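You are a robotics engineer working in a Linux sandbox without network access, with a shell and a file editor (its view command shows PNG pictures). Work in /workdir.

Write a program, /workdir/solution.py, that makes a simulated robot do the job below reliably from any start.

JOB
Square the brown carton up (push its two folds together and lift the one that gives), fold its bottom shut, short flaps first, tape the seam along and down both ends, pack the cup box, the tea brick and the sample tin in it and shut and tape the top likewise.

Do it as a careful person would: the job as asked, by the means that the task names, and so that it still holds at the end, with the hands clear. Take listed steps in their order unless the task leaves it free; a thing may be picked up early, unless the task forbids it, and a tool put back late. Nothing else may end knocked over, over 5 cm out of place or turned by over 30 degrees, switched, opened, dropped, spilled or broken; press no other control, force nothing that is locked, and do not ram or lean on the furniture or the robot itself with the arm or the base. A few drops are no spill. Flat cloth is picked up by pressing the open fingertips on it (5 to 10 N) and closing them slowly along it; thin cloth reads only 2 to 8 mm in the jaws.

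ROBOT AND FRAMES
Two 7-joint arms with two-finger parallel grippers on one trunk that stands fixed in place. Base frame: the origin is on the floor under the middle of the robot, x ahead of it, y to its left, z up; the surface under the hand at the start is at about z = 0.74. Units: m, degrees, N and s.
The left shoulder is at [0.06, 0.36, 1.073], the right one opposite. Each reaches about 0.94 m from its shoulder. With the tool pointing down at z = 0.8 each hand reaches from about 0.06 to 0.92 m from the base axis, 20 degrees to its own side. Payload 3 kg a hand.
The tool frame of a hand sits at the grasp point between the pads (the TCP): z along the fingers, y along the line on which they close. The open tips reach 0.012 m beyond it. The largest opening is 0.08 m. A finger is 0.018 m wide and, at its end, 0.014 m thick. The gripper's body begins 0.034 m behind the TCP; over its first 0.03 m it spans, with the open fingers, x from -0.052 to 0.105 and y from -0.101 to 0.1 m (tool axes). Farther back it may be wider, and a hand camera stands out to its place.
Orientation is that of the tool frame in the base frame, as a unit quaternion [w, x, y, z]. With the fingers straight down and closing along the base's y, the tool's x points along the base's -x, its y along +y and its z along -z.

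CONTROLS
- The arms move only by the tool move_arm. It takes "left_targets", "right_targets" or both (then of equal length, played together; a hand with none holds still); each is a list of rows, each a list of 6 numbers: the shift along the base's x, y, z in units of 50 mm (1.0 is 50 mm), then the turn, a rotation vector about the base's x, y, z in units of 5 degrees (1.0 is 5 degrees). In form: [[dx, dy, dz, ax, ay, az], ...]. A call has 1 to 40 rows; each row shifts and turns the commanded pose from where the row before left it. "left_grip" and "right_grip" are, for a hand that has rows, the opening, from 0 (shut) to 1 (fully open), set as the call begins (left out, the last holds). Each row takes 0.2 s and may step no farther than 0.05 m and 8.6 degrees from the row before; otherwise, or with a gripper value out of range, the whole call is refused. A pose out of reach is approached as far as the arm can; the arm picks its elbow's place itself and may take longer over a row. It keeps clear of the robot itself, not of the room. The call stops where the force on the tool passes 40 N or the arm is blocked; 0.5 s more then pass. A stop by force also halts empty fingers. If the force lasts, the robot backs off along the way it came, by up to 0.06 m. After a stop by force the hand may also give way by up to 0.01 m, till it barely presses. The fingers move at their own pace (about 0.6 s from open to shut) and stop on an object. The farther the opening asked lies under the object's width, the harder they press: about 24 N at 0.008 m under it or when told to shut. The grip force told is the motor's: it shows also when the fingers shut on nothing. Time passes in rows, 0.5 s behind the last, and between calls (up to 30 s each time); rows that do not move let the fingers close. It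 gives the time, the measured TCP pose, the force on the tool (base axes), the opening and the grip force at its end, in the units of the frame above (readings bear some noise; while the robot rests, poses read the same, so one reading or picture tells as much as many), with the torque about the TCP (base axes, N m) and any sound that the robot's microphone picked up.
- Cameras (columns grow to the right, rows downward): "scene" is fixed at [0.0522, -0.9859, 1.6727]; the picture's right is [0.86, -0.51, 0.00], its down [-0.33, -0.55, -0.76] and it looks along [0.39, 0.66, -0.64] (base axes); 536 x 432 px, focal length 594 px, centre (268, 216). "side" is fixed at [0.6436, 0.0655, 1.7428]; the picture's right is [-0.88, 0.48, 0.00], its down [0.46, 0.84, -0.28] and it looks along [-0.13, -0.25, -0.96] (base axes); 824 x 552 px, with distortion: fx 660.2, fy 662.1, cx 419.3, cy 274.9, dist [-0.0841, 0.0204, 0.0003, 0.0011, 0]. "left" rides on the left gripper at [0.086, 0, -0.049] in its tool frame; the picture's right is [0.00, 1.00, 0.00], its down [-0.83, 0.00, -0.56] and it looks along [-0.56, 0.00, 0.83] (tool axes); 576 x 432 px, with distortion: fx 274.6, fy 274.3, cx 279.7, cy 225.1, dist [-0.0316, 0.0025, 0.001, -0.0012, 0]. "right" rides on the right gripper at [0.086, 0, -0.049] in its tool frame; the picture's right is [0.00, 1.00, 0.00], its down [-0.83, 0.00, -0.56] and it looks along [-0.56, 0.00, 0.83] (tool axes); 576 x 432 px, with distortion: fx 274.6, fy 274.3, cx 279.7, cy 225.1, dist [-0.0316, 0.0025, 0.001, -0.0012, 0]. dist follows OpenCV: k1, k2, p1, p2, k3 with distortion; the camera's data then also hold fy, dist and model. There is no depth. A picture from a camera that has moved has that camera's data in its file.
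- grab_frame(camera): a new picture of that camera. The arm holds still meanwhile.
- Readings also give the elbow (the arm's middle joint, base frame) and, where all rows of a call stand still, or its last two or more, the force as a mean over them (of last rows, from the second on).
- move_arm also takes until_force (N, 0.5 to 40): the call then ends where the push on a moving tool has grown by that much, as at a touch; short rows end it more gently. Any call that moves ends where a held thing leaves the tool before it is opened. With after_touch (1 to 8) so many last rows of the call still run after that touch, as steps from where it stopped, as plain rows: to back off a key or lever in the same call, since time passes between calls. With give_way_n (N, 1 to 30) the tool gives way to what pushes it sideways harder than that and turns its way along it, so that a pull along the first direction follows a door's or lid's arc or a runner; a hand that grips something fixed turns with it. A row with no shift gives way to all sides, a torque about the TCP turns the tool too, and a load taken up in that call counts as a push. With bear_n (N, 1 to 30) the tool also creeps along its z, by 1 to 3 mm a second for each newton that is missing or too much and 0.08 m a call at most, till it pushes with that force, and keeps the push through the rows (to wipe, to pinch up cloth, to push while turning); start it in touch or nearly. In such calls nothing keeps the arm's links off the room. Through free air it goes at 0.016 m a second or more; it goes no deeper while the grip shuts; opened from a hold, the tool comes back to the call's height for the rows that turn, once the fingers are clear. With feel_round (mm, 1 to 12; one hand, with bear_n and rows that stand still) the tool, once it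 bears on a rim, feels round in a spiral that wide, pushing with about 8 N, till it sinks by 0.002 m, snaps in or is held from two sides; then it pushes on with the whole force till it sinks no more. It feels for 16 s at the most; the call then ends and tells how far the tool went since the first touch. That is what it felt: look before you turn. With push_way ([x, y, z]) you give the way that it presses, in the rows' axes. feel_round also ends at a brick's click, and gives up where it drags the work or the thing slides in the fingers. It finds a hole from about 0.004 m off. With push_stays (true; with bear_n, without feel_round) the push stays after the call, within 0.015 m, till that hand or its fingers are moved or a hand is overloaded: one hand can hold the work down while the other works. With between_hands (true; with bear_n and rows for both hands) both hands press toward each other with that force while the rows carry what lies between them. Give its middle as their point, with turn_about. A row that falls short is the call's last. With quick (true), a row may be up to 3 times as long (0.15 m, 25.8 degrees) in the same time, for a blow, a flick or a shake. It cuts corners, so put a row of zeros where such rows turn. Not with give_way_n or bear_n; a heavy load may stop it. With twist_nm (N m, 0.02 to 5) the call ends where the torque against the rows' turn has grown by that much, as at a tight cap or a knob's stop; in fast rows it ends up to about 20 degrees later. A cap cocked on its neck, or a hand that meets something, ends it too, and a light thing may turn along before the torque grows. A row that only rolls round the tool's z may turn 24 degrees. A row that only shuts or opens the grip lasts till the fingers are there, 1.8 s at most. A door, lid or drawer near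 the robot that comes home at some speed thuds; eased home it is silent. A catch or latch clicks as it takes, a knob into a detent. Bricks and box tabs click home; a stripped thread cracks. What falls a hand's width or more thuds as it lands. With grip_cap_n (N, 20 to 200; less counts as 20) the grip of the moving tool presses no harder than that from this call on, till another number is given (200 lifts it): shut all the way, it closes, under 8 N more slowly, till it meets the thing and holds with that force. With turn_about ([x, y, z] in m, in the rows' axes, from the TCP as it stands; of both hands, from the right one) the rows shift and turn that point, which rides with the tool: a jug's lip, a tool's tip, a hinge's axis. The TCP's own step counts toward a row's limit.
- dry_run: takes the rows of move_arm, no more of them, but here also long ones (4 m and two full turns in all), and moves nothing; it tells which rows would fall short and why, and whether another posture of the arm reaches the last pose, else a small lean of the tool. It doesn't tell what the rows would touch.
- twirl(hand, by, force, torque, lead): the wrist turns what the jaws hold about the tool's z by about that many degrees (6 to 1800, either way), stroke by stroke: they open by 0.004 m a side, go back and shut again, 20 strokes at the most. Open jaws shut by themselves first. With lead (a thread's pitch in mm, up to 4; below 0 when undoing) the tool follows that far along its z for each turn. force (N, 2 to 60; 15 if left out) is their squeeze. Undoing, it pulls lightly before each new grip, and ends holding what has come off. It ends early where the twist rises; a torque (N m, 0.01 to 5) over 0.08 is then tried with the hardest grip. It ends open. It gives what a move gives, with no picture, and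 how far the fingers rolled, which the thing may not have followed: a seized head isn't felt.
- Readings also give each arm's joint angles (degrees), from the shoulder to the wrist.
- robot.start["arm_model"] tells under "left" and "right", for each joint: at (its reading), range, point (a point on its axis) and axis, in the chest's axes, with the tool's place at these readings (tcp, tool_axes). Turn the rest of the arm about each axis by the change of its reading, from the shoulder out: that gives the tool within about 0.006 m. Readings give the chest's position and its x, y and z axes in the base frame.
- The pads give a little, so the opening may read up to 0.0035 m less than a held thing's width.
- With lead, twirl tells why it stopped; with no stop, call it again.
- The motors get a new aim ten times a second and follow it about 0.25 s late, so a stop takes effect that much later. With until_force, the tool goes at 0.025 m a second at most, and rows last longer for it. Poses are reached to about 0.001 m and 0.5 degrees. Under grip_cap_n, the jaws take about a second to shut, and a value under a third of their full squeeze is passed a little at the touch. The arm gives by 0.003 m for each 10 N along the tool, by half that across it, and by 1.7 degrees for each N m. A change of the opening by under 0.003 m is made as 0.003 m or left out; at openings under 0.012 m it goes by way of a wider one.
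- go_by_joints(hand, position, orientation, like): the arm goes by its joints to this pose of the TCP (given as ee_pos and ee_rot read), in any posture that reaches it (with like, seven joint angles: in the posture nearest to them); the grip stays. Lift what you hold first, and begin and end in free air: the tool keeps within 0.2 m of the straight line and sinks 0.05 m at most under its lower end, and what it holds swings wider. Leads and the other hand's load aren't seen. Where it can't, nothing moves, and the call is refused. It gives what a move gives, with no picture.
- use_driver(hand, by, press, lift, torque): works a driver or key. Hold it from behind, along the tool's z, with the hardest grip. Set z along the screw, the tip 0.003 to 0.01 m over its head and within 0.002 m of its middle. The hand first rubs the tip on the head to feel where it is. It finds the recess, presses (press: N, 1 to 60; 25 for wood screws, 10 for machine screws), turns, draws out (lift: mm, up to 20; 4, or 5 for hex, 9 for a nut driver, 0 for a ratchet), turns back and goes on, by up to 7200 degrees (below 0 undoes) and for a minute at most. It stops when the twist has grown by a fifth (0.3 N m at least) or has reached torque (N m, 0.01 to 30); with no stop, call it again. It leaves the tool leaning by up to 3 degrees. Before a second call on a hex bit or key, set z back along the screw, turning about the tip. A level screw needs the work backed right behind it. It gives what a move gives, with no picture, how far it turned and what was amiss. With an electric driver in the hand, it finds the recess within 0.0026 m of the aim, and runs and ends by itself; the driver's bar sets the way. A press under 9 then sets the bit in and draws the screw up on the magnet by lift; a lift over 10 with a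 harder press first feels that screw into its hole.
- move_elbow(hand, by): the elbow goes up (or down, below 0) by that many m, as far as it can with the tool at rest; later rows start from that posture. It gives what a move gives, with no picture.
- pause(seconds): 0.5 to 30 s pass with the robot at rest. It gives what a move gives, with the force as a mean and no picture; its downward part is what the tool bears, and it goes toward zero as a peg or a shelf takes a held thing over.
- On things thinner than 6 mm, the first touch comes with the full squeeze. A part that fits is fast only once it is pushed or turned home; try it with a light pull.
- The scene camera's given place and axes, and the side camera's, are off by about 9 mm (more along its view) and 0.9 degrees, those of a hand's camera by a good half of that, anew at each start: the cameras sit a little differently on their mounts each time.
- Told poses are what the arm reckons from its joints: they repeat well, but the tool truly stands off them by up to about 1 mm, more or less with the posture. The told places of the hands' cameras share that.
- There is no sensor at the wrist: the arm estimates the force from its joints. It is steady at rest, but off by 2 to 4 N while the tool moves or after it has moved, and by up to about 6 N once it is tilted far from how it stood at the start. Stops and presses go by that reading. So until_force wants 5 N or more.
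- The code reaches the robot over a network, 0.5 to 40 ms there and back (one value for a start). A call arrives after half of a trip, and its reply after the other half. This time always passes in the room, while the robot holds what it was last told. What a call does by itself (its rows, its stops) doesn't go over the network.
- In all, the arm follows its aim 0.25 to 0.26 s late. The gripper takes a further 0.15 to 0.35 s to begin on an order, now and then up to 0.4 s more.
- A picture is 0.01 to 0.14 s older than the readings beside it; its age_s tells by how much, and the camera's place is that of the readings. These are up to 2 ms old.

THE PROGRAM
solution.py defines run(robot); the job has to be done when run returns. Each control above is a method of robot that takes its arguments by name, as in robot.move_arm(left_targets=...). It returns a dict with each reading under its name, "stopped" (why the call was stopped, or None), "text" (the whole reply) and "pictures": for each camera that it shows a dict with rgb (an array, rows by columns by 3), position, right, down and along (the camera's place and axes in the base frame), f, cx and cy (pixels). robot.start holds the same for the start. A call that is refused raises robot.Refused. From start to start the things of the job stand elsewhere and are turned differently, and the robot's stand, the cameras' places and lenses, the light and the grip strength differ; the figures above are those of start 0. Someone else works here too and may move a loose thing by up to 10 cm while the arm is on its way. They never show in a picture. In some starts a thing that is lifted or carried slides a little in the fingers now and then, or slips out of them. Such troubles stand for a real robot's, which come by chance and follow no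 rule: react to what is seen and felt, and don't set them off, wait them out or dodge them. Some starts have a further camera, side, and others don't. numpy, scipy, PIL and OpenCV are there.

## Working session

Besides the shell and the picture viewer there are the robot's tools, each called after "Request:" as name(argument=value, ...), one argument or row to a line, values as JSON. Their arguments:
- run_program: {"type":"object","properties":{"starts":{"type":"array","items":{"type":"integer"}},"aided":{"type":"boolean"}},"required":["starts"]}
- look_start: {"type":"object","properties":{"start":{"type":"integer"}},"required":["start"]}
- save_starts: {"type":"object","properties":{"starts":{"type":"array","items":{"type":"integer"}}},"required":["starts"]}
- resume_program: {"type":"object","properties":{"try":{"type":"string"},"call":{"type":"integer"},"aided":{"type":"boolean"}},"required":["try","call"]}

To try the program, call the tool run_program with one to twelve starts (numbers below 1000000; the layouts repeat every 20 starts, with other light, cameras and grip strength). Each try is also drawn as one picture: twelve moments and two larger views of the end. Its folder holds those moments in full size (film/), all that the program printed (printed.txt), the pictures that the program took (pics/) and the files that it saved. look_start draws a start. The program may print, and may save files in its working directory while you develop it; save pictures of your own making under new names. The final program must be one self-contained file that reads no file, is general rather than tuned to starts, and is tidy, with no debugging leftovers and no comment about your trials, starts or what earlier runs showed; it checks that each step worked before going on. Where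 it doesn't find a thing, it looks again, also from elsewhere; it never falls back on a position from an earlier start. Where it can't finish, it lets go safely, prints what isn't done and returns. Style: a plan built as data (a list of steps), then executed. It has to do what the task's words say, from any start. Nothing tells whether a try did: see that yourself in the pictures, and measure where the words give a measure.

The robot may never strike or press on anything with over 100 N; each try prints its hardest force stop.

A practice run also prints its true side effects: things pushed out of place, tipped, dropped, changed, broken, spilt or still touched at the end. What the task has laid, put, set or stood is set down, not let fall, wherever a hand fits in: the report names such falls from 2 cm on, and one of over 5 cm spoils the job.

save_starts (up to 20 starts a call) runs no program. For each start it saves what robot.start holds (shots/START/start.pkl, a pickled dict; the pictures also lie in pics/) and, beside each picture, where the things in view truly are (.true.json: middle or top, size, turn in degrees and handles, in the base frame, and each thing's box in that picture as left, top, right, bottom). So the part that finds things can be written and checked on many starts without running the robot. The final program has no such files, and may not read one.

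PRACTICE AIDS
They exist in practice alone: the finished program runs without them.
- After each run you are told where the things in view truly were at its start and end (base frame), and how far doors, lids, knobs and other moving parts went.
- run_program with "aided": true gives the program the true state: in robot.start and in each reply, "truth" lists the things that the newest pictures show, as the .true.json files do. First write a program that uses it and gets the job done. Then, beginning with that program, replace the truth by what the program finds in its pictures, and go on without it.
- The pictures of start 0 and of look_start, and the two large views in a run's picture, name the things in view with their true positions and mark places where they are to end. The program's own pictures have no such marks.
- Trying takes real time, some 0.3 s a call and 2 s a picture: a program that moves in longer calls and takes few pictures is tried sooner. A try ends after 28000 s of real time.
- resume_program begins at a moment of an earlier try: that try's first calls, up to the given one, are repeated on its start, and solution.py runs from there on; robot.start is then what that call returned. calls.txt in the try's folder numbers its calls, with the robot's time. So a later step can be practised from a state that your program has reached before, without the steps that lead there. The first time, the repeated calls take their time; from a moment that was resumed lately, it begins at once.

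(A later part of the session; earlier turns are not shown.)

```bash
cd /workdir; ls; ls dev; cat dev/base.py
```

```text
__pycache__
dev
mk.sh
pics
runs
shots
solution.py
start0
tile.py
tmp
base.py
cam.py
col.py
e1.py
e10.py
e11.py
e12.py
e13.py
e14.py
e15.py
e16.py
e17.py
e18.py
e19.py
e2.py
e20.py
e21.py
e22.py
e23.py
e24.py
e25.py
e26.py
e27.py
e28.py
e29.py
e3.py
e4.py
e5.py
e6.py
e7.py
e8.py
e9.py
kin.py
lay.py
prim.py
tp.py
import numpy as np, cv2, json, time, os
from scipy.spatial.transform import Rotation as Rot
np.set_printoptions(precision=4, suppress=True, linewidth=200)
A=lambda *a: np.array(a,float)
X,Y,Z=np.eye(3); T=0.74
sin=lambda d: np.sin(np.radians(d)); cos=lambda d: np.cos(np.radians(d))
def unit(v):
    v=np.asarray(v,float); return v/np.linalg.norm(v)
def q2R(q): return Rot.from_quat([q[1],q[2],q[3],q[0]]).as_matrix()
def R2q(R):
    q=Rot.from_matrix(R).as_quat(); return [float(q[3]),float(q[0]),float(q[1]),float(q[2])]
def rot(axis,deg): return Rot.from_rotvec(unit(axis)*np.radians(deg)).as_matrix()
def Rz(d): return rot([0,0,1],d)
DOWN=np.diag([-1.,1,-1])
HANDS=('left','right')
def frame(z,x=None,y=None):
    z=unit(z)
    if x is not None:
        x=unit(np.asarray(x,float)-z*np.dot(x,z)); y=np.cross(z,x)
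    else:
        y=unit(np.asarray(y,float)-z*np.dot(y,z)); x=np.cross(y,z)
    return np.column_stack([x,y,z])
class Bot:
    def __init__(s,robot):
        s.r=robot; s.last=robot.start; s.n=0; s.truth={}; s.upd(robot.start); s.cmd={}; s.sync()
    def sync(s,hands=HANDS):
        for h in hands: s.cmd[h]=(s.pos(h),s.R(h))
    def upd(s,o):
        s.last=o
        if o.get('heard') and o['heard'] not in('rip','snap'): print('  heard',o['heard'])
        for t in o.get('truth') or []:
            s.truth[t['name']]=t
        return o
    def pos(s,h): return np.array(s.last[h+'_ee_pos'],float)
    def R(s,h): return q2R(s.last[h+'_ee_rot'])
    def F(s,h): return np.array(s.last[h+'_wrist_force'],float)
    def q(s,h): return np.array(s.last[h+'_joint angles'],float)
    def move(s,left=None,right=None,lg=None,rg=None,step=0.04,ang=7.,**kw):
        ways={h:list(w) for h,w in (('left',left),('right',right)) if w is not None}
        rows={h:[] for h in ways}
        for k in range(max(len(w) for w in ways.values())):
            seg={}
            for h,w in ways.items():
                p,R=s.cmd[h]; p2,R2=w[min(k,len(w)-1)]
                p2=p if p2 is None else np.asarray(p2,float); R2=R if R2 is None else R2
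                seg[h]=(p2-p,np.degrees(Rot.from_matrix(R2@R.T).as_rotvec())); s.cmd[h]=(p2,R2)
            n=max(1,int(np.ceil(max(max(np.linalg.norm(d)/step,np.linalg.norm(w)/ang) for d,w in seg.values())-1e-6)))
            for h,(d,w) in seg.items(): rows[h]+=[list(map(float,np.r_[d/n/0.05,w/n/5]))]*n
        n=len(next(iter(rows.values())))
        for i in range(0,n,40):
            a={h+'_targets':v[i:i+40] for h,v in rows.items()}
            if lg is not None: a['left_grip']=lg
            if rg is not None: a['right_grip']=rg
            o=s.upd(s.r.move_arm(**a,**kw))
            if o['stopped']:
                if 'as was asked' not in o['stopped']: print('  STOP',o['stopped'][:140])
                s.sync(ways); break
        if 'bear_n' in kw or 'give_way_n' in kw: s.sync(ways)
        for h in ways:
            e=np.linalg.norm(s.pos(h)-s.cmd[h][0]); a=np.degrees(Rot.from_matrix(s.R(h)@s.cmd[h][1].T).magnitude())
            if e>0.008 or a>4:
                print('  OFF',h,'%.3f %.0f'%(e,a),np.round(s.q(h)))
                if np.linalg.norm(s.F(h))<12: s.sync([h])
        return o
    def go(s,h,p=None,R=None,g=None,**kw):
        return s.move(**{h:[(p,R)],h[0]+'g':g},**kw)
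    def by(s,h,d,**kw): return s.go(h,s.cmd[h][0]+d,**kw)
    def jgo(s,h,p,R,like=None):
        if like is None: like=posture(s,h,p,R)
        o=s.upd(s.r.go_by_joints(hand=h,position=list(map(float,p)),orientation=R2q(R),like=list(map(float,like))))
        s.sync([h])
        if np.abs(s.q(h)-like).max()>10: print('  like',np.round(like),'got',np.round(s.q(h)))
        return o
    def wait(s,t): return s.upd(s.r.pause(seconds=t))
    def snap(s,cam,name=None):
        o=s.r.grab_frame(camera=cam)
        for t in o.get('truth') or []: s.truth[t['name']]=t
        pic=o['pictures'][cam]
        if name: cv2.imwrite(name+'.png',pic['rgb'][:,:,::-1])
        return pic
    def show(s,tag='',hands=HANDS,q=False):
        print(f"{tag}",*[f"{h[0]}:{np.round(s.pos(h),3)} F{np.round(s.F(h)).astype(int)}"+(f" q{np.round(s.q(h)).astype(int)}" if q else '') for h in hands],ang(s))
CAMP=A(0.086,0,-0.049); CAMR=np.column_stack([A(0,1,0),A(-0.826,0,-0.5636),A(-0.5636,0,0.826)])
def cam_pose(c,target,down_hint):
    """tool pose that puts the hand camera at c looking at target"""
    al=unit(np.asarray(target)-c); dn=unit(np.asarray(down_hint,float)-al*np.dot(down_hint,al)); rt=np.cross(dn,al)
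    R=np.column_stack([rt,dn,al])@CAMR.T
    R=Rot.from_matrix(R).as_matrix()
    return c-R@CAMP,R
def ang(b,o=None,gun=False):
    T={t['name']:t for t in (o or b.last).get('truth') or []}
    s=' '.join(''.join(w[0] for w in k.split()[2:])+'=%g'%t['now'] for k,t in sorted(T.items()) if 'now' in t and 'carton' in k and (abs(t['now'])>0.9) and 'back wall' not in k and 'left wall' not in k)
    c=T.get('brown carton')
    if c: s+=f" | c{c['centre']} y{c['yaw']} t{c['tilt']}"
    for k,t in T.items():
        if 'tape' in k and 'gun' not in k: s+=' | '+str({a:v for a,v in t.items() if a not in('box',)})
        if 'gun' in k and gun: s+=f" | g{t['centre']} y{t['yaw']} t{t['tilt']}"
    return s
def boxpose(b):
    g=lambda n:A(*b.truth['brown carton'+n]['centre'])
    b.snap('side'); b.snap('scene')
    if 'brown carton left wall' not in b.truth or 'brown carton right wall' not in b.truth:
        t=b.truth['brown carton inside']; return A(*t['top'])-A(0.003,0,0),A(cos(t['yaw']),sin(t['yaw']),0)
    c=(g(' left wall')+g(' right wall'))/2; u=g(' right wall')-g(' left wall'); u[2]=0
    return c,unit(u)

class Arm:
    def __init__(s,m,chest):
        s.at=np.radians(m['at']); s.lim=np.radians(m['range']); s.pt=np.array(m['point'])+chest
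        s.ax=np.array(m['axis']); s.ax/=np.linalg.norm(s.ax,axis=1)[:,None]
        s.tcp=np.array(m['tcp'])+chest; s.R0=Rot.from_matrix(np.array(m['tool_axes']).T).as_matrix()
        s.K=[np.array([[0,-a[2],a[1]],[a[2],0,-a[0]],[-a[1],a[0],0]]) for a in s.ax]
    def fk(s,q):
        R=np.eye(3); t=np.zeros(3); P=np.zeros((7,3)); W=np.zeros((7,3))
        for i in range(7):
            P[i]=R@s.pt[i]+t; W[i]=R@s.ax[i]; d=q[i]-s.at[i]; K=s.K[i]
            Ri=np.eye(3)+np.sin(d)*K+(1-np.cos(d))*K@K
            t=t+R@(s.pt[i]-Ri@s.pt[i]); R=R@Ri
        return R@s.tcp+t,R@s.R0,P,W
    def ik(s,p,R,q,it=60,centre=0.3):
        q=q.copy(); mid=s.lim.mean(1); half=(s.lim[:,1]-s.lim[:,0])/2
        for k in range(it):
            pp,RR,P,W=s.fk(q)
            e=np.r_[p-pp,0.3*Rot.from_matrix(R@RR.T).as_rotvec()]
            J=np.vstack([np.cross(W,pp-P).T,0.3*W.T])
            Ji=J.T@np.linalg.inv(J@J.T+1e-4*np.eye(6)); x=(q-mid)/half
            n=(np.eye(7)-Ji@J)@(-centre*x**3*0.3) if k<it-8 else 0
            dq=Ji@e+n; m=np.abs(dq).max()
            if m>0.3: dq*=0.3/m
            q=np.clip(q+dq,s.lim[:,0],s.lim[:,1])
            if m<1e-4: break
        return q,np.linalg.norm(e)
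    def margin(s,q): return np.degrees(np.minimum(q-s.lim[:,0],s.lim[:,1]-q))
def posture(b,h,p,R):
    arm=Arm(b.r.start['arm_model'][h],A(0,0,1.073)) if 'arm_model' in b.r.start else Arm(MODEL[h],A(0,0,1.073))
    best=None; sg=1 if h=='right' else -1; az=np.degrees(np.arctan2(sg*p[1]+0.36,p[0]-0.06))
    for q7 in(-150,-45,60):
        q,e=arm.ik(p,R,np.radians([az,10,0,115,0,55,q7]),it=40)
        sc=e*1000-min(arm.margin(q).min(),50)+0.1*abs(np.degrees(q[2]))+0.1*abs(np.degrees(q[4]))
        if best is None or sc<best[0]: best=(sc,q,e)
    return np.degrees(best[1])
MODEL={'left': {'at': [3.37, -14.92, 4.57, 145.79, 1.55, 49.09, 6.81], 'range': [[-164.0, 164.0], [-99.0, 99.0], [-164.0, 164.0], [6.0, 174.0], [-164.0, 164.0], [-33.0, 179.0], [-209.0, 119.0]], 'point': [[0.06, 0.36, 0.0], [0.06, 0.36, 0.0], [-0.0212, 0.3648, 0.3053], [0.0577, 0.3535, 0.3265], [0.3993, 0.3107, 0.1374], [0.3993, 0.3107, 0.1374], [0.4866, 0.3004, 0.0304]], 'axis': [[0.0, 0.0, -1.0], [0.0588, 0.9983, 0.0], [0.2571, -0.0151, -0.9663], [0.1355, 0.9906, 0.0205], [-0.7505, 0.0891, 0.6548], [0.118, 0.993, 0.0001], [0.0, -0.0001, 1.0]], 'slides': [False, False, False, False, False, False, False], 'tcp': [0.4866, 0.3004, -0.0696], 'tool_axes': [[-1.0, -0.0006, 0.0], [-0.0006, 1.0, 0.0001], [0.0, 0.0001, -1.0]]}, 'right': {'at': [35.15, -13.67, 5.98, 135.98, 1.68, 57.63, 40.05], 'range': [[-164.0, 164.0], [-99.0, 99.0], [-164.0, 164.0], [6.0, 174.0], [-164.0, 164.0], [-33.0, 179.0], [-209.0, 119.0]], 'point': [[0.06, -0.36, 0.0], [0.06, -0.36, 0.0], [-0.0011, -0.403, 0.307], [0.0592, -0.3501, 0.3264], [0.3396, -0.111, 0.1905], [0.3396, -0.111, 0.1905], [0.407, -0.0544, 0.0835]], 'axis': [[0.0, 0.0, 1.0], [-0.5757, 0.8177, 0.0], [-0.1932, -0.136, 0.9717], [-0.6554, 0.7549, -0.0246], [0.6464, 0.5437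, -0.5353], [-0.6437, 0.7653, 0.0001], [0.0, 0.0001, -1.0]], 'slides': [False, False, False, False, False, False, False], 'tcp': [0.407, -0.0544, -0.0165], 'tool_axes': [[-1.0, -0.0003, 0.0], [-0.0003, 1.0, 0.0001], [0.0, 0.0001, -1.0]]}}
```

```bash
cd /workdir; cat dev/prim.py
```

```text
def short_flaps(b,zp):
    c,u=boxpose(b); C=A(c[0],c[1],zp)
    if u[1]>0: u=-u
    def pose(sg,a,h,de):
        n=u*sg; R=frame(-(n*cos(de)+Z*sin(de)),x=n)
        return C+n*(0.102-a)+Z*h,R
    def both(*w,**kw): return b.move(left=[pose(-1,*k) for k in w],right=[pose(1,*k) for k in w],**kw)
    both((-0.04,0.13,35),lg=0.4,rg=0.4); both((-0.03,0.055,35))
    both((-0.01,0.055,35),(0.005,0.052,35),(0.018,0.042,35),(0.022,0.03,35),step=0.008); b.show('s1')
    both((0.02,0.018,40),step=0.008); b.show('s2')
    both((0.016,0.006,48),(0.009,-0.004,61),step=0.004); b.show('s3')
    b.wait(12); both((0.01,0.04,50)); b.show('s4'); both((-0.03,0.15,60))
def yaw(b,c2,deg):
    c,u=boxpose(b)
    if u[1]>0: u=-u
    w=np.cross(Z,u); R=frame(-Z,x=u); p=c-w*0.072; p[2]=0.975
    b.go('left',A(0.45,0.3,1.1),frame(-Z,x=Y))
    b.go('right',p+Z*0.08,R,g=0.4); b.go('right',p); b.go('right',g=0); b.wait(0.5)
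    yaw=deg-np.degrees(np.arctan2(u[1],u[0])); c2=A(*c2,c[2])
    way=[(c+(c2-c)*t+Rz(yaw*t)@(p-c)+Z*0.002,Rz(yaw*t)@R) for t in np.linspace(0,1,13)]
    b.move(right=way)
    b.by('right',-Z*0.002); b.go('right',g=0.4); b.wait(0.5); b.by('right',Z*0.06); b.go('right',A(0.5,-0.2,1.1),frame(-Z,x=-Y))
def long_flaps(b,zp):
    c,u=boxpose(b)
    if u[0]<0: u=-u
    w=np.cross(Z,u); C=A(c[0],c[1],zp)
    def pose(sg,a,h,de):
        n=w*sg; R=frame(-(n*cos(de)+Z*sin(de)),x=n)
        return C+n*(0.072-a)+Z*h,R
    def both(a,h,de,**kw): return b.move(left=[pose(1,a,h,de)],right=[pose(-1,a,h,de)],**kw)
    both(-0.05,0.12,45,lg=0.4,rg=0.4); both(-0.03,0.05,45); b.snap('side')
    for f in (12,20,30,45,60,75,85,90):
        r=0.045; off=0.017
        if both(r*sin(f)-off*cos(f),r*cos(f)+off*sin(f),45,step=0.008)['stopped']: break
        b.show('%d'%f)
    b.wait(10); b.snap('side','a0'); b.snap('scene','a1')
    both(0.02,0.07,45,step=0.01); b.show('off')
    b.move(left=[(A(0.47,0.22,1.1),DOWN)],right=[(A(0.47,-0.3,1.1),DOWN)]); b.snap('side','a2')
GRIP=A(-0.187,0.034,0)
def gun(o,psi,yaw=0):
    R=Rz(yaw)@rot(Y,psi)@rot(X,90)
    return o+R@GRIP,R@DOWN
def take_gun(b):
    b.go('right',A(0.45,-0.33,1.0),DOWN); b.snap('right'); b.snap('side')
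    g=b.truth['red tape gun']; Rg=Rz(g['yaw']); O=A(*g['centre'])-Rg@A(-0.1415,0.0505,0)
    p=O+Rg@GRIP
    b.go('right',p+Z*0.1,Rg@DOWN,g=0.6); b.go('right',p)
    b.go('right',g=0.0,grip_cap_n=200); b.wait(1)
    b.go('right',p+Z*0.06,step=0.02); b.go('right',p+Z*0.3)
def roll(b,c,w,half,H0,H1,con,s,lam=42,a0=12,dx=0):
    """quarter turn about w (points left); s=+1: top goes away from the robot"""
    f=np.cross(w,Z); a0=a0 if s>0 else a0-90
    d=Z*cos(a0)-f*sin(a0)
    def pose(sg,gap,a=0,lift=0,ah=None):
        n=w*sg; R=frame(-(n*sin(lam)+d*cos(lam)),x=n); Q=rot(w,s*a)
        C=A(c[0],c[1],T+H1*sin(a)+H0*cos(a)+lift)+f*dx*a/90
        return C+Q@(n*(half+0.014+gap)+f*con[0]+Z*con[1]),rot(w,s*(a if ah is None else ah))@R
    def both(*w_,**kw): return b.move(left=[pose(1,*k) for k in w_],right=[pose(-1,*k) for k in w_],**kw)
    for h,sg in(('left',1),('right',-1)): b.jgo(h,*pose(sg,0.07,0,0.17))
    b.show('up',q=True)
    both((0.03,0,0.05),(0.02,0),lg=0.5,rg=0.5); b.show('pre',q=True)
    both((-0.004,0),step=0.005); b.show('clamp')
    both(*[(-0.004,a,0.012) for a in range(0,91,6)]); b.show('rolled',q=True)
    both((-0.004,90,-0.001),step=0.004); b.show('down')
    both((0.02,90),step=0.01); both((0.04,90,0.14)); b.show('free')
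def splay(b,c,w,zp):
    C=A(c[0],c[1],zp)
    def pose(sg,a,h,de=65):
        n=w*sg; return C+n*(0.072+a)+Z*h,frame(-(n*cos(de)+Z*sin(de)),x=n)
    def both(*k,**kw): return b.move(left=[pose(1,*j) for j in k],right=[pose(-1,*j) for j in k],**kw)
    for h,sg in(('left',1),('right',-1)): b.jgo(h,*pose(sg,0.03,0.18))
    both((-0.026,0.11),lg=0.4,rg=0.4); both((-0.026,0.053),step=0.02); b.show('in')
    both((0.02,0.053),step=0.01); b.show('o1')
    both((0.04,0.042),(0.05,0.025),step=0.01); b.show('o2')
    both((0.05,0.008),step=0.01); b.show('o3'); b.wait(6)
    both((0.05,0.09),(0.08,0.18)); b.show('off')
def pick(b,name,turn,grip=0.005):
    t=b.truth[name]; c=A(*t['centre']); c[2]=t['foot_top_z'][1]+grip
    yw=(t['yaw']-turn+90)%180-90+turn if name!='sample tin' else turn
    R=Rz(yw)@DOWN
    b.jgo('left',c+Z*0.2,R); b.go('left',c+Z*0.03,g=1); b.go('left',c,step=0.015); b.go('left',g=0); b.wait(0.5)
    b.by('left',Z*0.03,step=0.01); b.by('left',Z*0.18); print(name,b.last['left_grip_width'],b.F('left'),tr(b,name))
    return b.last['left_grip_width']
def tr(b,name):
    t=b.truth[name]; return t['centre'],t['yaw'],t['tilt']
def top_short(b,c,u,zp):
    C=A(c[0],c[1],zp)
    def pose(sg,a,h,de):
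        n=u*sg; R=frame(-(n*cos(de)+Z*sin(de)),x=n)
        return C+n*(0.102-a)+Z*h,R
    def both(*w,**kw): return b.move(left=[pose(1,*k) for k in w],right=[pose(-1,*k) for k in w],**kw)
    d=78
    b.jgo('left',*pose(1,-0.03,0.17,d)); b.jgo('right',*pose(-1,-0.03,0.17,d)); b.show('up',q=True)
    both((-0.028,0.11,d),lg=0.4,rg=0.4); both((-0.028,0.056,d)); b.show('s0',q=True)
    both((0.0,0.056,d),(0.018,0.052,d),(0.03,0.038,d),step=0.008); b.show('s1')
    both((0.034,0.016,d),step=0.008); b.show('s2')
    both((0.03,0.0,d),step=0.006); b.show('s2')
    both((0.026,-0.011,d),step=0.004); b.show('s3',q=True); b.snap('scene','t0')
    both((0.024,-0.014,d),step=0.004); b.show('s3')
    b.wait(12); both((0.025,0.04,d)); b.show('s4'); both((-0.01,0.17,d))
def top_long(b,c,w,zp):
    C=A(c[0],c[1],zp)
    def pose(sg,a,h,de):
        n=w*sg; R=frame(-(n*cos(de)+Z*sin(de)),x=n)
        return C+n*(0.072-a)+Z*h,R
    def both(a,h,de,**kw): return b.move(left=[pose(1,a,h,de)],right=[pose(-1,a,h,de)],**kw)
    b.go('right',A(0.4,-0.25,1.1)); b.jgo('left',*pose(1,-0.12,0.2,30)); b.jgo('right',*pose(-1,-0.12,0.2,30))
    both(-0.1,0.1,25,lg=0.4,rg=0.4); both(-0.095,0.012,25); b.snap('side'); b.show('pre',q=True)
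    for f,de in ((-60,25),(-45,25),(-30,28),(-15,35),(0,40),(15,45),(30,45),(45,45),(60,45),(75,45),(85,45),(90,45)):
        r=0.045-0.003*max(f,0)/90; off=0.017
        if both(r*sin(f)-off*cos(f),r*cos(f)+off*sin(f),de,step=0.008)['stopped']: break
        b.show('%d'%f)
    b.wait(10)
    both(0.02,0.07,45,step=0.01); b.show('off'); both(-0.05,0.2,45)
def twist(b,c,yw0,c1,yw1,zc,lam=22):
    def pose(sg,gap,t=0,lift=0):
        yw=yw0+(yw1-yw0)*t; n=A(-sin(yw),cos(yw),0)*sg; C=A(*(c[:2]+(c1[:2]-c[:2])*t),zc+lift)
        return C+n*(0.0735+0.013+gap),frame(-(n*sin(lam)+Z*cos(lam)),x=n)
    def both(*w_,**kw): return b.move(left=[pose(1,*k) for k in w_],right=[pose(-1,*k) for k in w_],**kw)
    for h,sg in(('left',1),('right',-1)): b.jgo(h,*pose(sg,0.05,0,0.17))
    both((0.025,0,0.06),(0.02,0),lg=0.7,rg=0.7); both((-0.004,0),step=0.005); b.show('clamp')
    both(*[(-0.004,t,0.004) for t in np.linspace(0,1,8)],(-0.004,1,0)); b.show('turned',q=True)
    both((0.02,1),step=0.01); both((0.04,1,0.17)); b.show('free')
def tape(b,c,u,top):
    yw=np.degrees(np.arctan2(u[1],u[0])); w=np.cross(Z,u); P=lambda a,h: A(c[0],c[1],top)+u*a+Z*h
    b.jgo('left',P(-0.07,0.17),frame(-Z,x=-u)); b.go('left',P(-0.07,0.065),g=0.8); b.go('left',P(-0.07,0.045),step=0.01); b.go('left',P(-0.07,0.009),step=0.006,g=0.55); b.snap('side'); b.show('held')
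    b.go('right',*gun(P(0.1,0.2)-w*0.2,40,yw)); b.show('g0',q=True)
    b.go('right',*gun(P(0.14,0.1),105,yw)); b.go('right',*gun(P(0.13,-0.05),105,yw)); b.show('g',q=True)
    b.go('right',*gun(P(0.114,-0.05),105,yw),step=0.003); b.show('press'); b.snap('side','a0')
    for a,h,psi in ((0.112,-0.05,105),(0.112,0.0,105),(0.110,0.007,103),(0.102,0.010,100),(0.08,0.010,90),(0.06,0.010,90)):
        b.go('right',*gun(P(a,h),psi,yw),step=0.005); b.show('%.3f %.3f'%(a,h),hands=['right'])
    b.move(left=[(P(-0.07,0.08),None),(P(0,0.2)+w*0.18,frame(-Z,x=w))]); b.show('left gone')
    b.go('right',*gun(P(0.02,0.010),60,yw),step=0.005); b.go('right',*gun(P(-0.06,0.010),40,yw),step=0.005); b.show('x',q=True)
    b.move(left=[(P(0.09,0.15)+w*0.1,frame(-Z-u*0.2,x=u)),(P(0.07,0.05),None)]); b.go('left',P(0.07,0.010),step=0.01); b.show('held2',q=True)
    for a,h,psi in ((-0.10,0.010,22),(-0.107,0.008,22),(-0.112,0.001,22),(-0.112,-0.075,22)):
        o=b.go('right',*gun(P(a,h),psi,yw),step=0.005); b.show('%.3f %.3f'%(a,h),hands=['right'],q=True); print(o.get('heard'))
    b.snap('scene','a1')
    for psi in range(25,56,3):
        o=b.go('right',*gun(P(-0.112,-0.075),psi,yw),step=0.005,ang=3); print(psi,o.get('heard'),b.F('right'))
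        if 'snap' in (o.get('heard') or ''): break
    o=b.go('right',*gun(P(-0.14,-0.075),psi,yw),step=0.01); print(o.get('heard'))
    b.go('right',*gun(P(-0.14,0.05),psi,yw)); b.go('right',*gun(P(-0.05,0.15)-w*0.2,psi,yw)); b.go('left',P(0.07,0.17)); b.snap('side','a2'); b.snap('scene','a3'); b.show('done')
```

```bash
cd /workdir; cat dev/tp.py; echo ------; cat dev/e25.py; echo ------; cat dev/e28.py
```

```text
def gun(o,psi,yaw=0,be=15):
    R=Rz(yaw)@rot(Y,psi)@rot(X,90)
    return o+R@GRIP,R@rot(Y,be)@DOWN
def take_gun(b):
    b.jgo('right',A(0.45,-0.33,1.05),DOWN); b.snap('right'); b.snap('side')
    g=b.truth['red tape gun']; Rg=Rz(g['yaw']); O=A(*g['centre'])-Rg@A(-0.1415,0.0505,0)
    p=O+Rg@GRIP; R=Rg@rot(Y,15)@DOWN
    b.go('right',p+Z*0.1,R,g=0.6); b.go('right',p); b.show('at',hands=['right'])
    b.go('right',g=0.0,grip_cap_n=200); b.wait(1)
    b.go('right',p+Z*0.06,step=0.02); b.go('right',p+Z*0.3); print('took',b.truth['red tape gun'],b.last['right_grip_width'],b.pos('right')-p)
class Tp:
    def __init__(s,b,top):
        c,u=boxpose(b)
        if u[0]<0: u=-u
        s.b=b; s.c=c; s.u=u; s.w=np.cross(Z,u); s.yw=np.degrees(np.arctan2(u[1],u[0])); s.top=top; s.F0=b.F('right'); print('box',c,s.yw)
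    def P(s,a,h,l=0): return A(s.c[0],s.c[1],s.top)+s.u*a+Z*h+s.w*l
    def hold(s,a,l,h,phi,lam):
        n=-s.u*cos(phi)+s.w*sin(phi); return s.P(a,h,l),frame(-(n*sin(lam)+Z*cos(lam)),x=n)
    def roller(s,cmd=False):
        p,R=s.b.cmd['right'] if cmd else (s.b.pos('right'),s.b.R('right'))
        Rg=R@(rot(Y,15)@DOWN).T; o=p-Rg@GRIP-s.P(0,0)
        return o@s.u,o[2],np.degrees(np.arctan2(-Rg[2,0],Rg[:,0]@s.u)),o@s.w
    def sh(s,t):
        b=s.b; F=b.F('right')-s.F0; cc=[A(*k['centre'])-s.c for k in b.last.get('truth') or [] if k['name']=='brown carton']
        gg=[A(*k['centre']) for k in b.last.get('truth') or [] if k['name']=='red tape gun']
        sl=((b.R('right')@(rot(Y,15)@DOWN).T).T@(gg[0]-b.pos('right'))-A(0.0455,0.0165,0))*1000 if gg else A(99,99,99)
        if not isinstance(t,str): t=' '.join('%.3f'%v for v in t[:2])
        print(t,'sl',sl.round().astype(int),'| %.4f %.4f %.1f'%s.roller()[:3],'Fu %.1f Fz %.1f'%(F@s.u,F[2]),'L%d'%b.F('left')[2],'du %.3f'%(cc[0]@s.u if cc else 9),b.last['right_grip_width'],b.last.get('heard') or '')
    def g(s,*w,**kw):
        kw.setdefault('step',0.006)
        o=s.b.move(right=[gun(s.P(a,h),psi,s.yw) for a,h,psi in w],**kw); s.sh(w[-1]); return o
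    def bear(s,n,way,rows=8):
        s.b.move(right=[(None,None)]*rows,bear_n=n,push_way=list(way)); s.sh('bear')
    def slide(s,da,dh,psi,n,way,**kw):
        a,h,_,_=s.roller(True); return s.g((a+da,h+dh,psi),bear_n=n,push_way=list(way),**kw)
    def look(s,n):
        b=s.b
        b.go('left',s.P(0.1,0.2,0.1)); b.jgo('left',*cam_pose(s.P(0.22,0.2,0.05),s.P(0.1,-0.03),-Z)); b.snap('left',n+'0')
        b.jgo('right',A(0.5,-0.45,1.15),DOWN); b.snap('scene',n+'1')
------
def run(robot):
    b=Bot(robot); c,u=boxpose(b)
    if u[0]<0: u=-u
    twist(b,c,np.degrees(np.arctan2(u[1],u[0])),A(0.46,-0.04),30,0.922-0.03)
    b.jgo('left',A(0.45,0.3,1.15),frame(-Z,x=Y))
    for i in range(3):
        take_gun(b)
        if b.last['right_grip_width']>0.015: break
    t=Tp(b,0.924)
    b.jgo('left',*t.hold(-0.065,0,0.16,45,25)); b.go('left',*t.hold(-0.065,0,0.06,45,25),g=0.6); b.go('left',*t.hold(-0.065,0,0.007,45,25),step=0.01); b.snap('side'); b.show('H1',q=True)
    b.go('right',*gun(t.P(0.1,0.15,-0.2),40,t.yw)); b.go('right',*gun(t.P(0.14,0.08),90,t.yw)); b.go('right',*gun(t.P(0.14,0.05),118,t.yw))
    b.go('right',*gun(t.P(0.125,-0.05),118,t.yw)); b.snap('side','a0'); b.show('far',q=True)
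------
def run(robot):
    b=Bot(robot); t=Tp(b,0.924); u=t.u; b.sync(['right']); R=frame(-Z,x=u)
    t.g((0.119,-0.06,118)); t.bear(8,-u,16)
    t.slide(0,0.057,118,8,-u)
    a=t.roller(True)[0]
    t.g((a,0.010,115),(a-0.002,0.02,105),(0.1,0.02,90))
    t.bear(6,-Z,18); dx=t.roller()[1]-0.0112
    H=lambda psi: 0.012+dx*sin(psi)-0.001-4.5*(0.15+1.04*cos(psi)**2)/1000
    G=lambda a,psi: (a-dx*cos(psi),H(psi),psi)
    t.g(G(0.083,90))
    b.move(left=[(b.pos('left')+Z*0.05,None),(t.P(-0.03,0.15,0.2),None)]); b.jgo('left',t.P(0.07,0.17,0.2),R); t.sh('gone')
    t.g(G(0.068,77),G(0.053,65)); t.g(G(0.035,53),G(0.015,42)); t.g(G(-0.025,35)); t.g(G(-0.065,28)); t.g(G(-0.098,22))
    b.go('left',t.P(0.07,0.06),R,g=0.85); b.go('left',t.P(0.07,0.003),step=0.01); t.sh('H2')
    t.g(G(-0.112,20),(-0.12-dx,0.002,20),(-0.12-dx,-0.004,20))
    t.bear(6,u,14)
    t.slide(0,-0.06+0.34*dx-t.roller(True)[1],20,6,u)
    a,h,_,_=t.roller(); a+=dx*cos(20); h-=dx*sin(20)
    for k,psi in enumerate((25,30,35,40,45,50,55)):
        o=t.g((a-0.004-max(0,psi-45)*0.0004-dx*cos(psi),h-min(0.028,0.01*(k+1))+dx*sin(psi),psi))
        if 'snap' in (o.get('heard') or ''): break
    t.g((-0.15,-0.078,psi)); t.g((-0.15,0.05,45),step=0.04); b.go('right',*gun(t.P(0.0,0.15,-0.3),45,0))
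    b.go('left',t.P(0.07,0.17),g=1); t.look('c'); b.snap('side','a2'); b.show('end')
```

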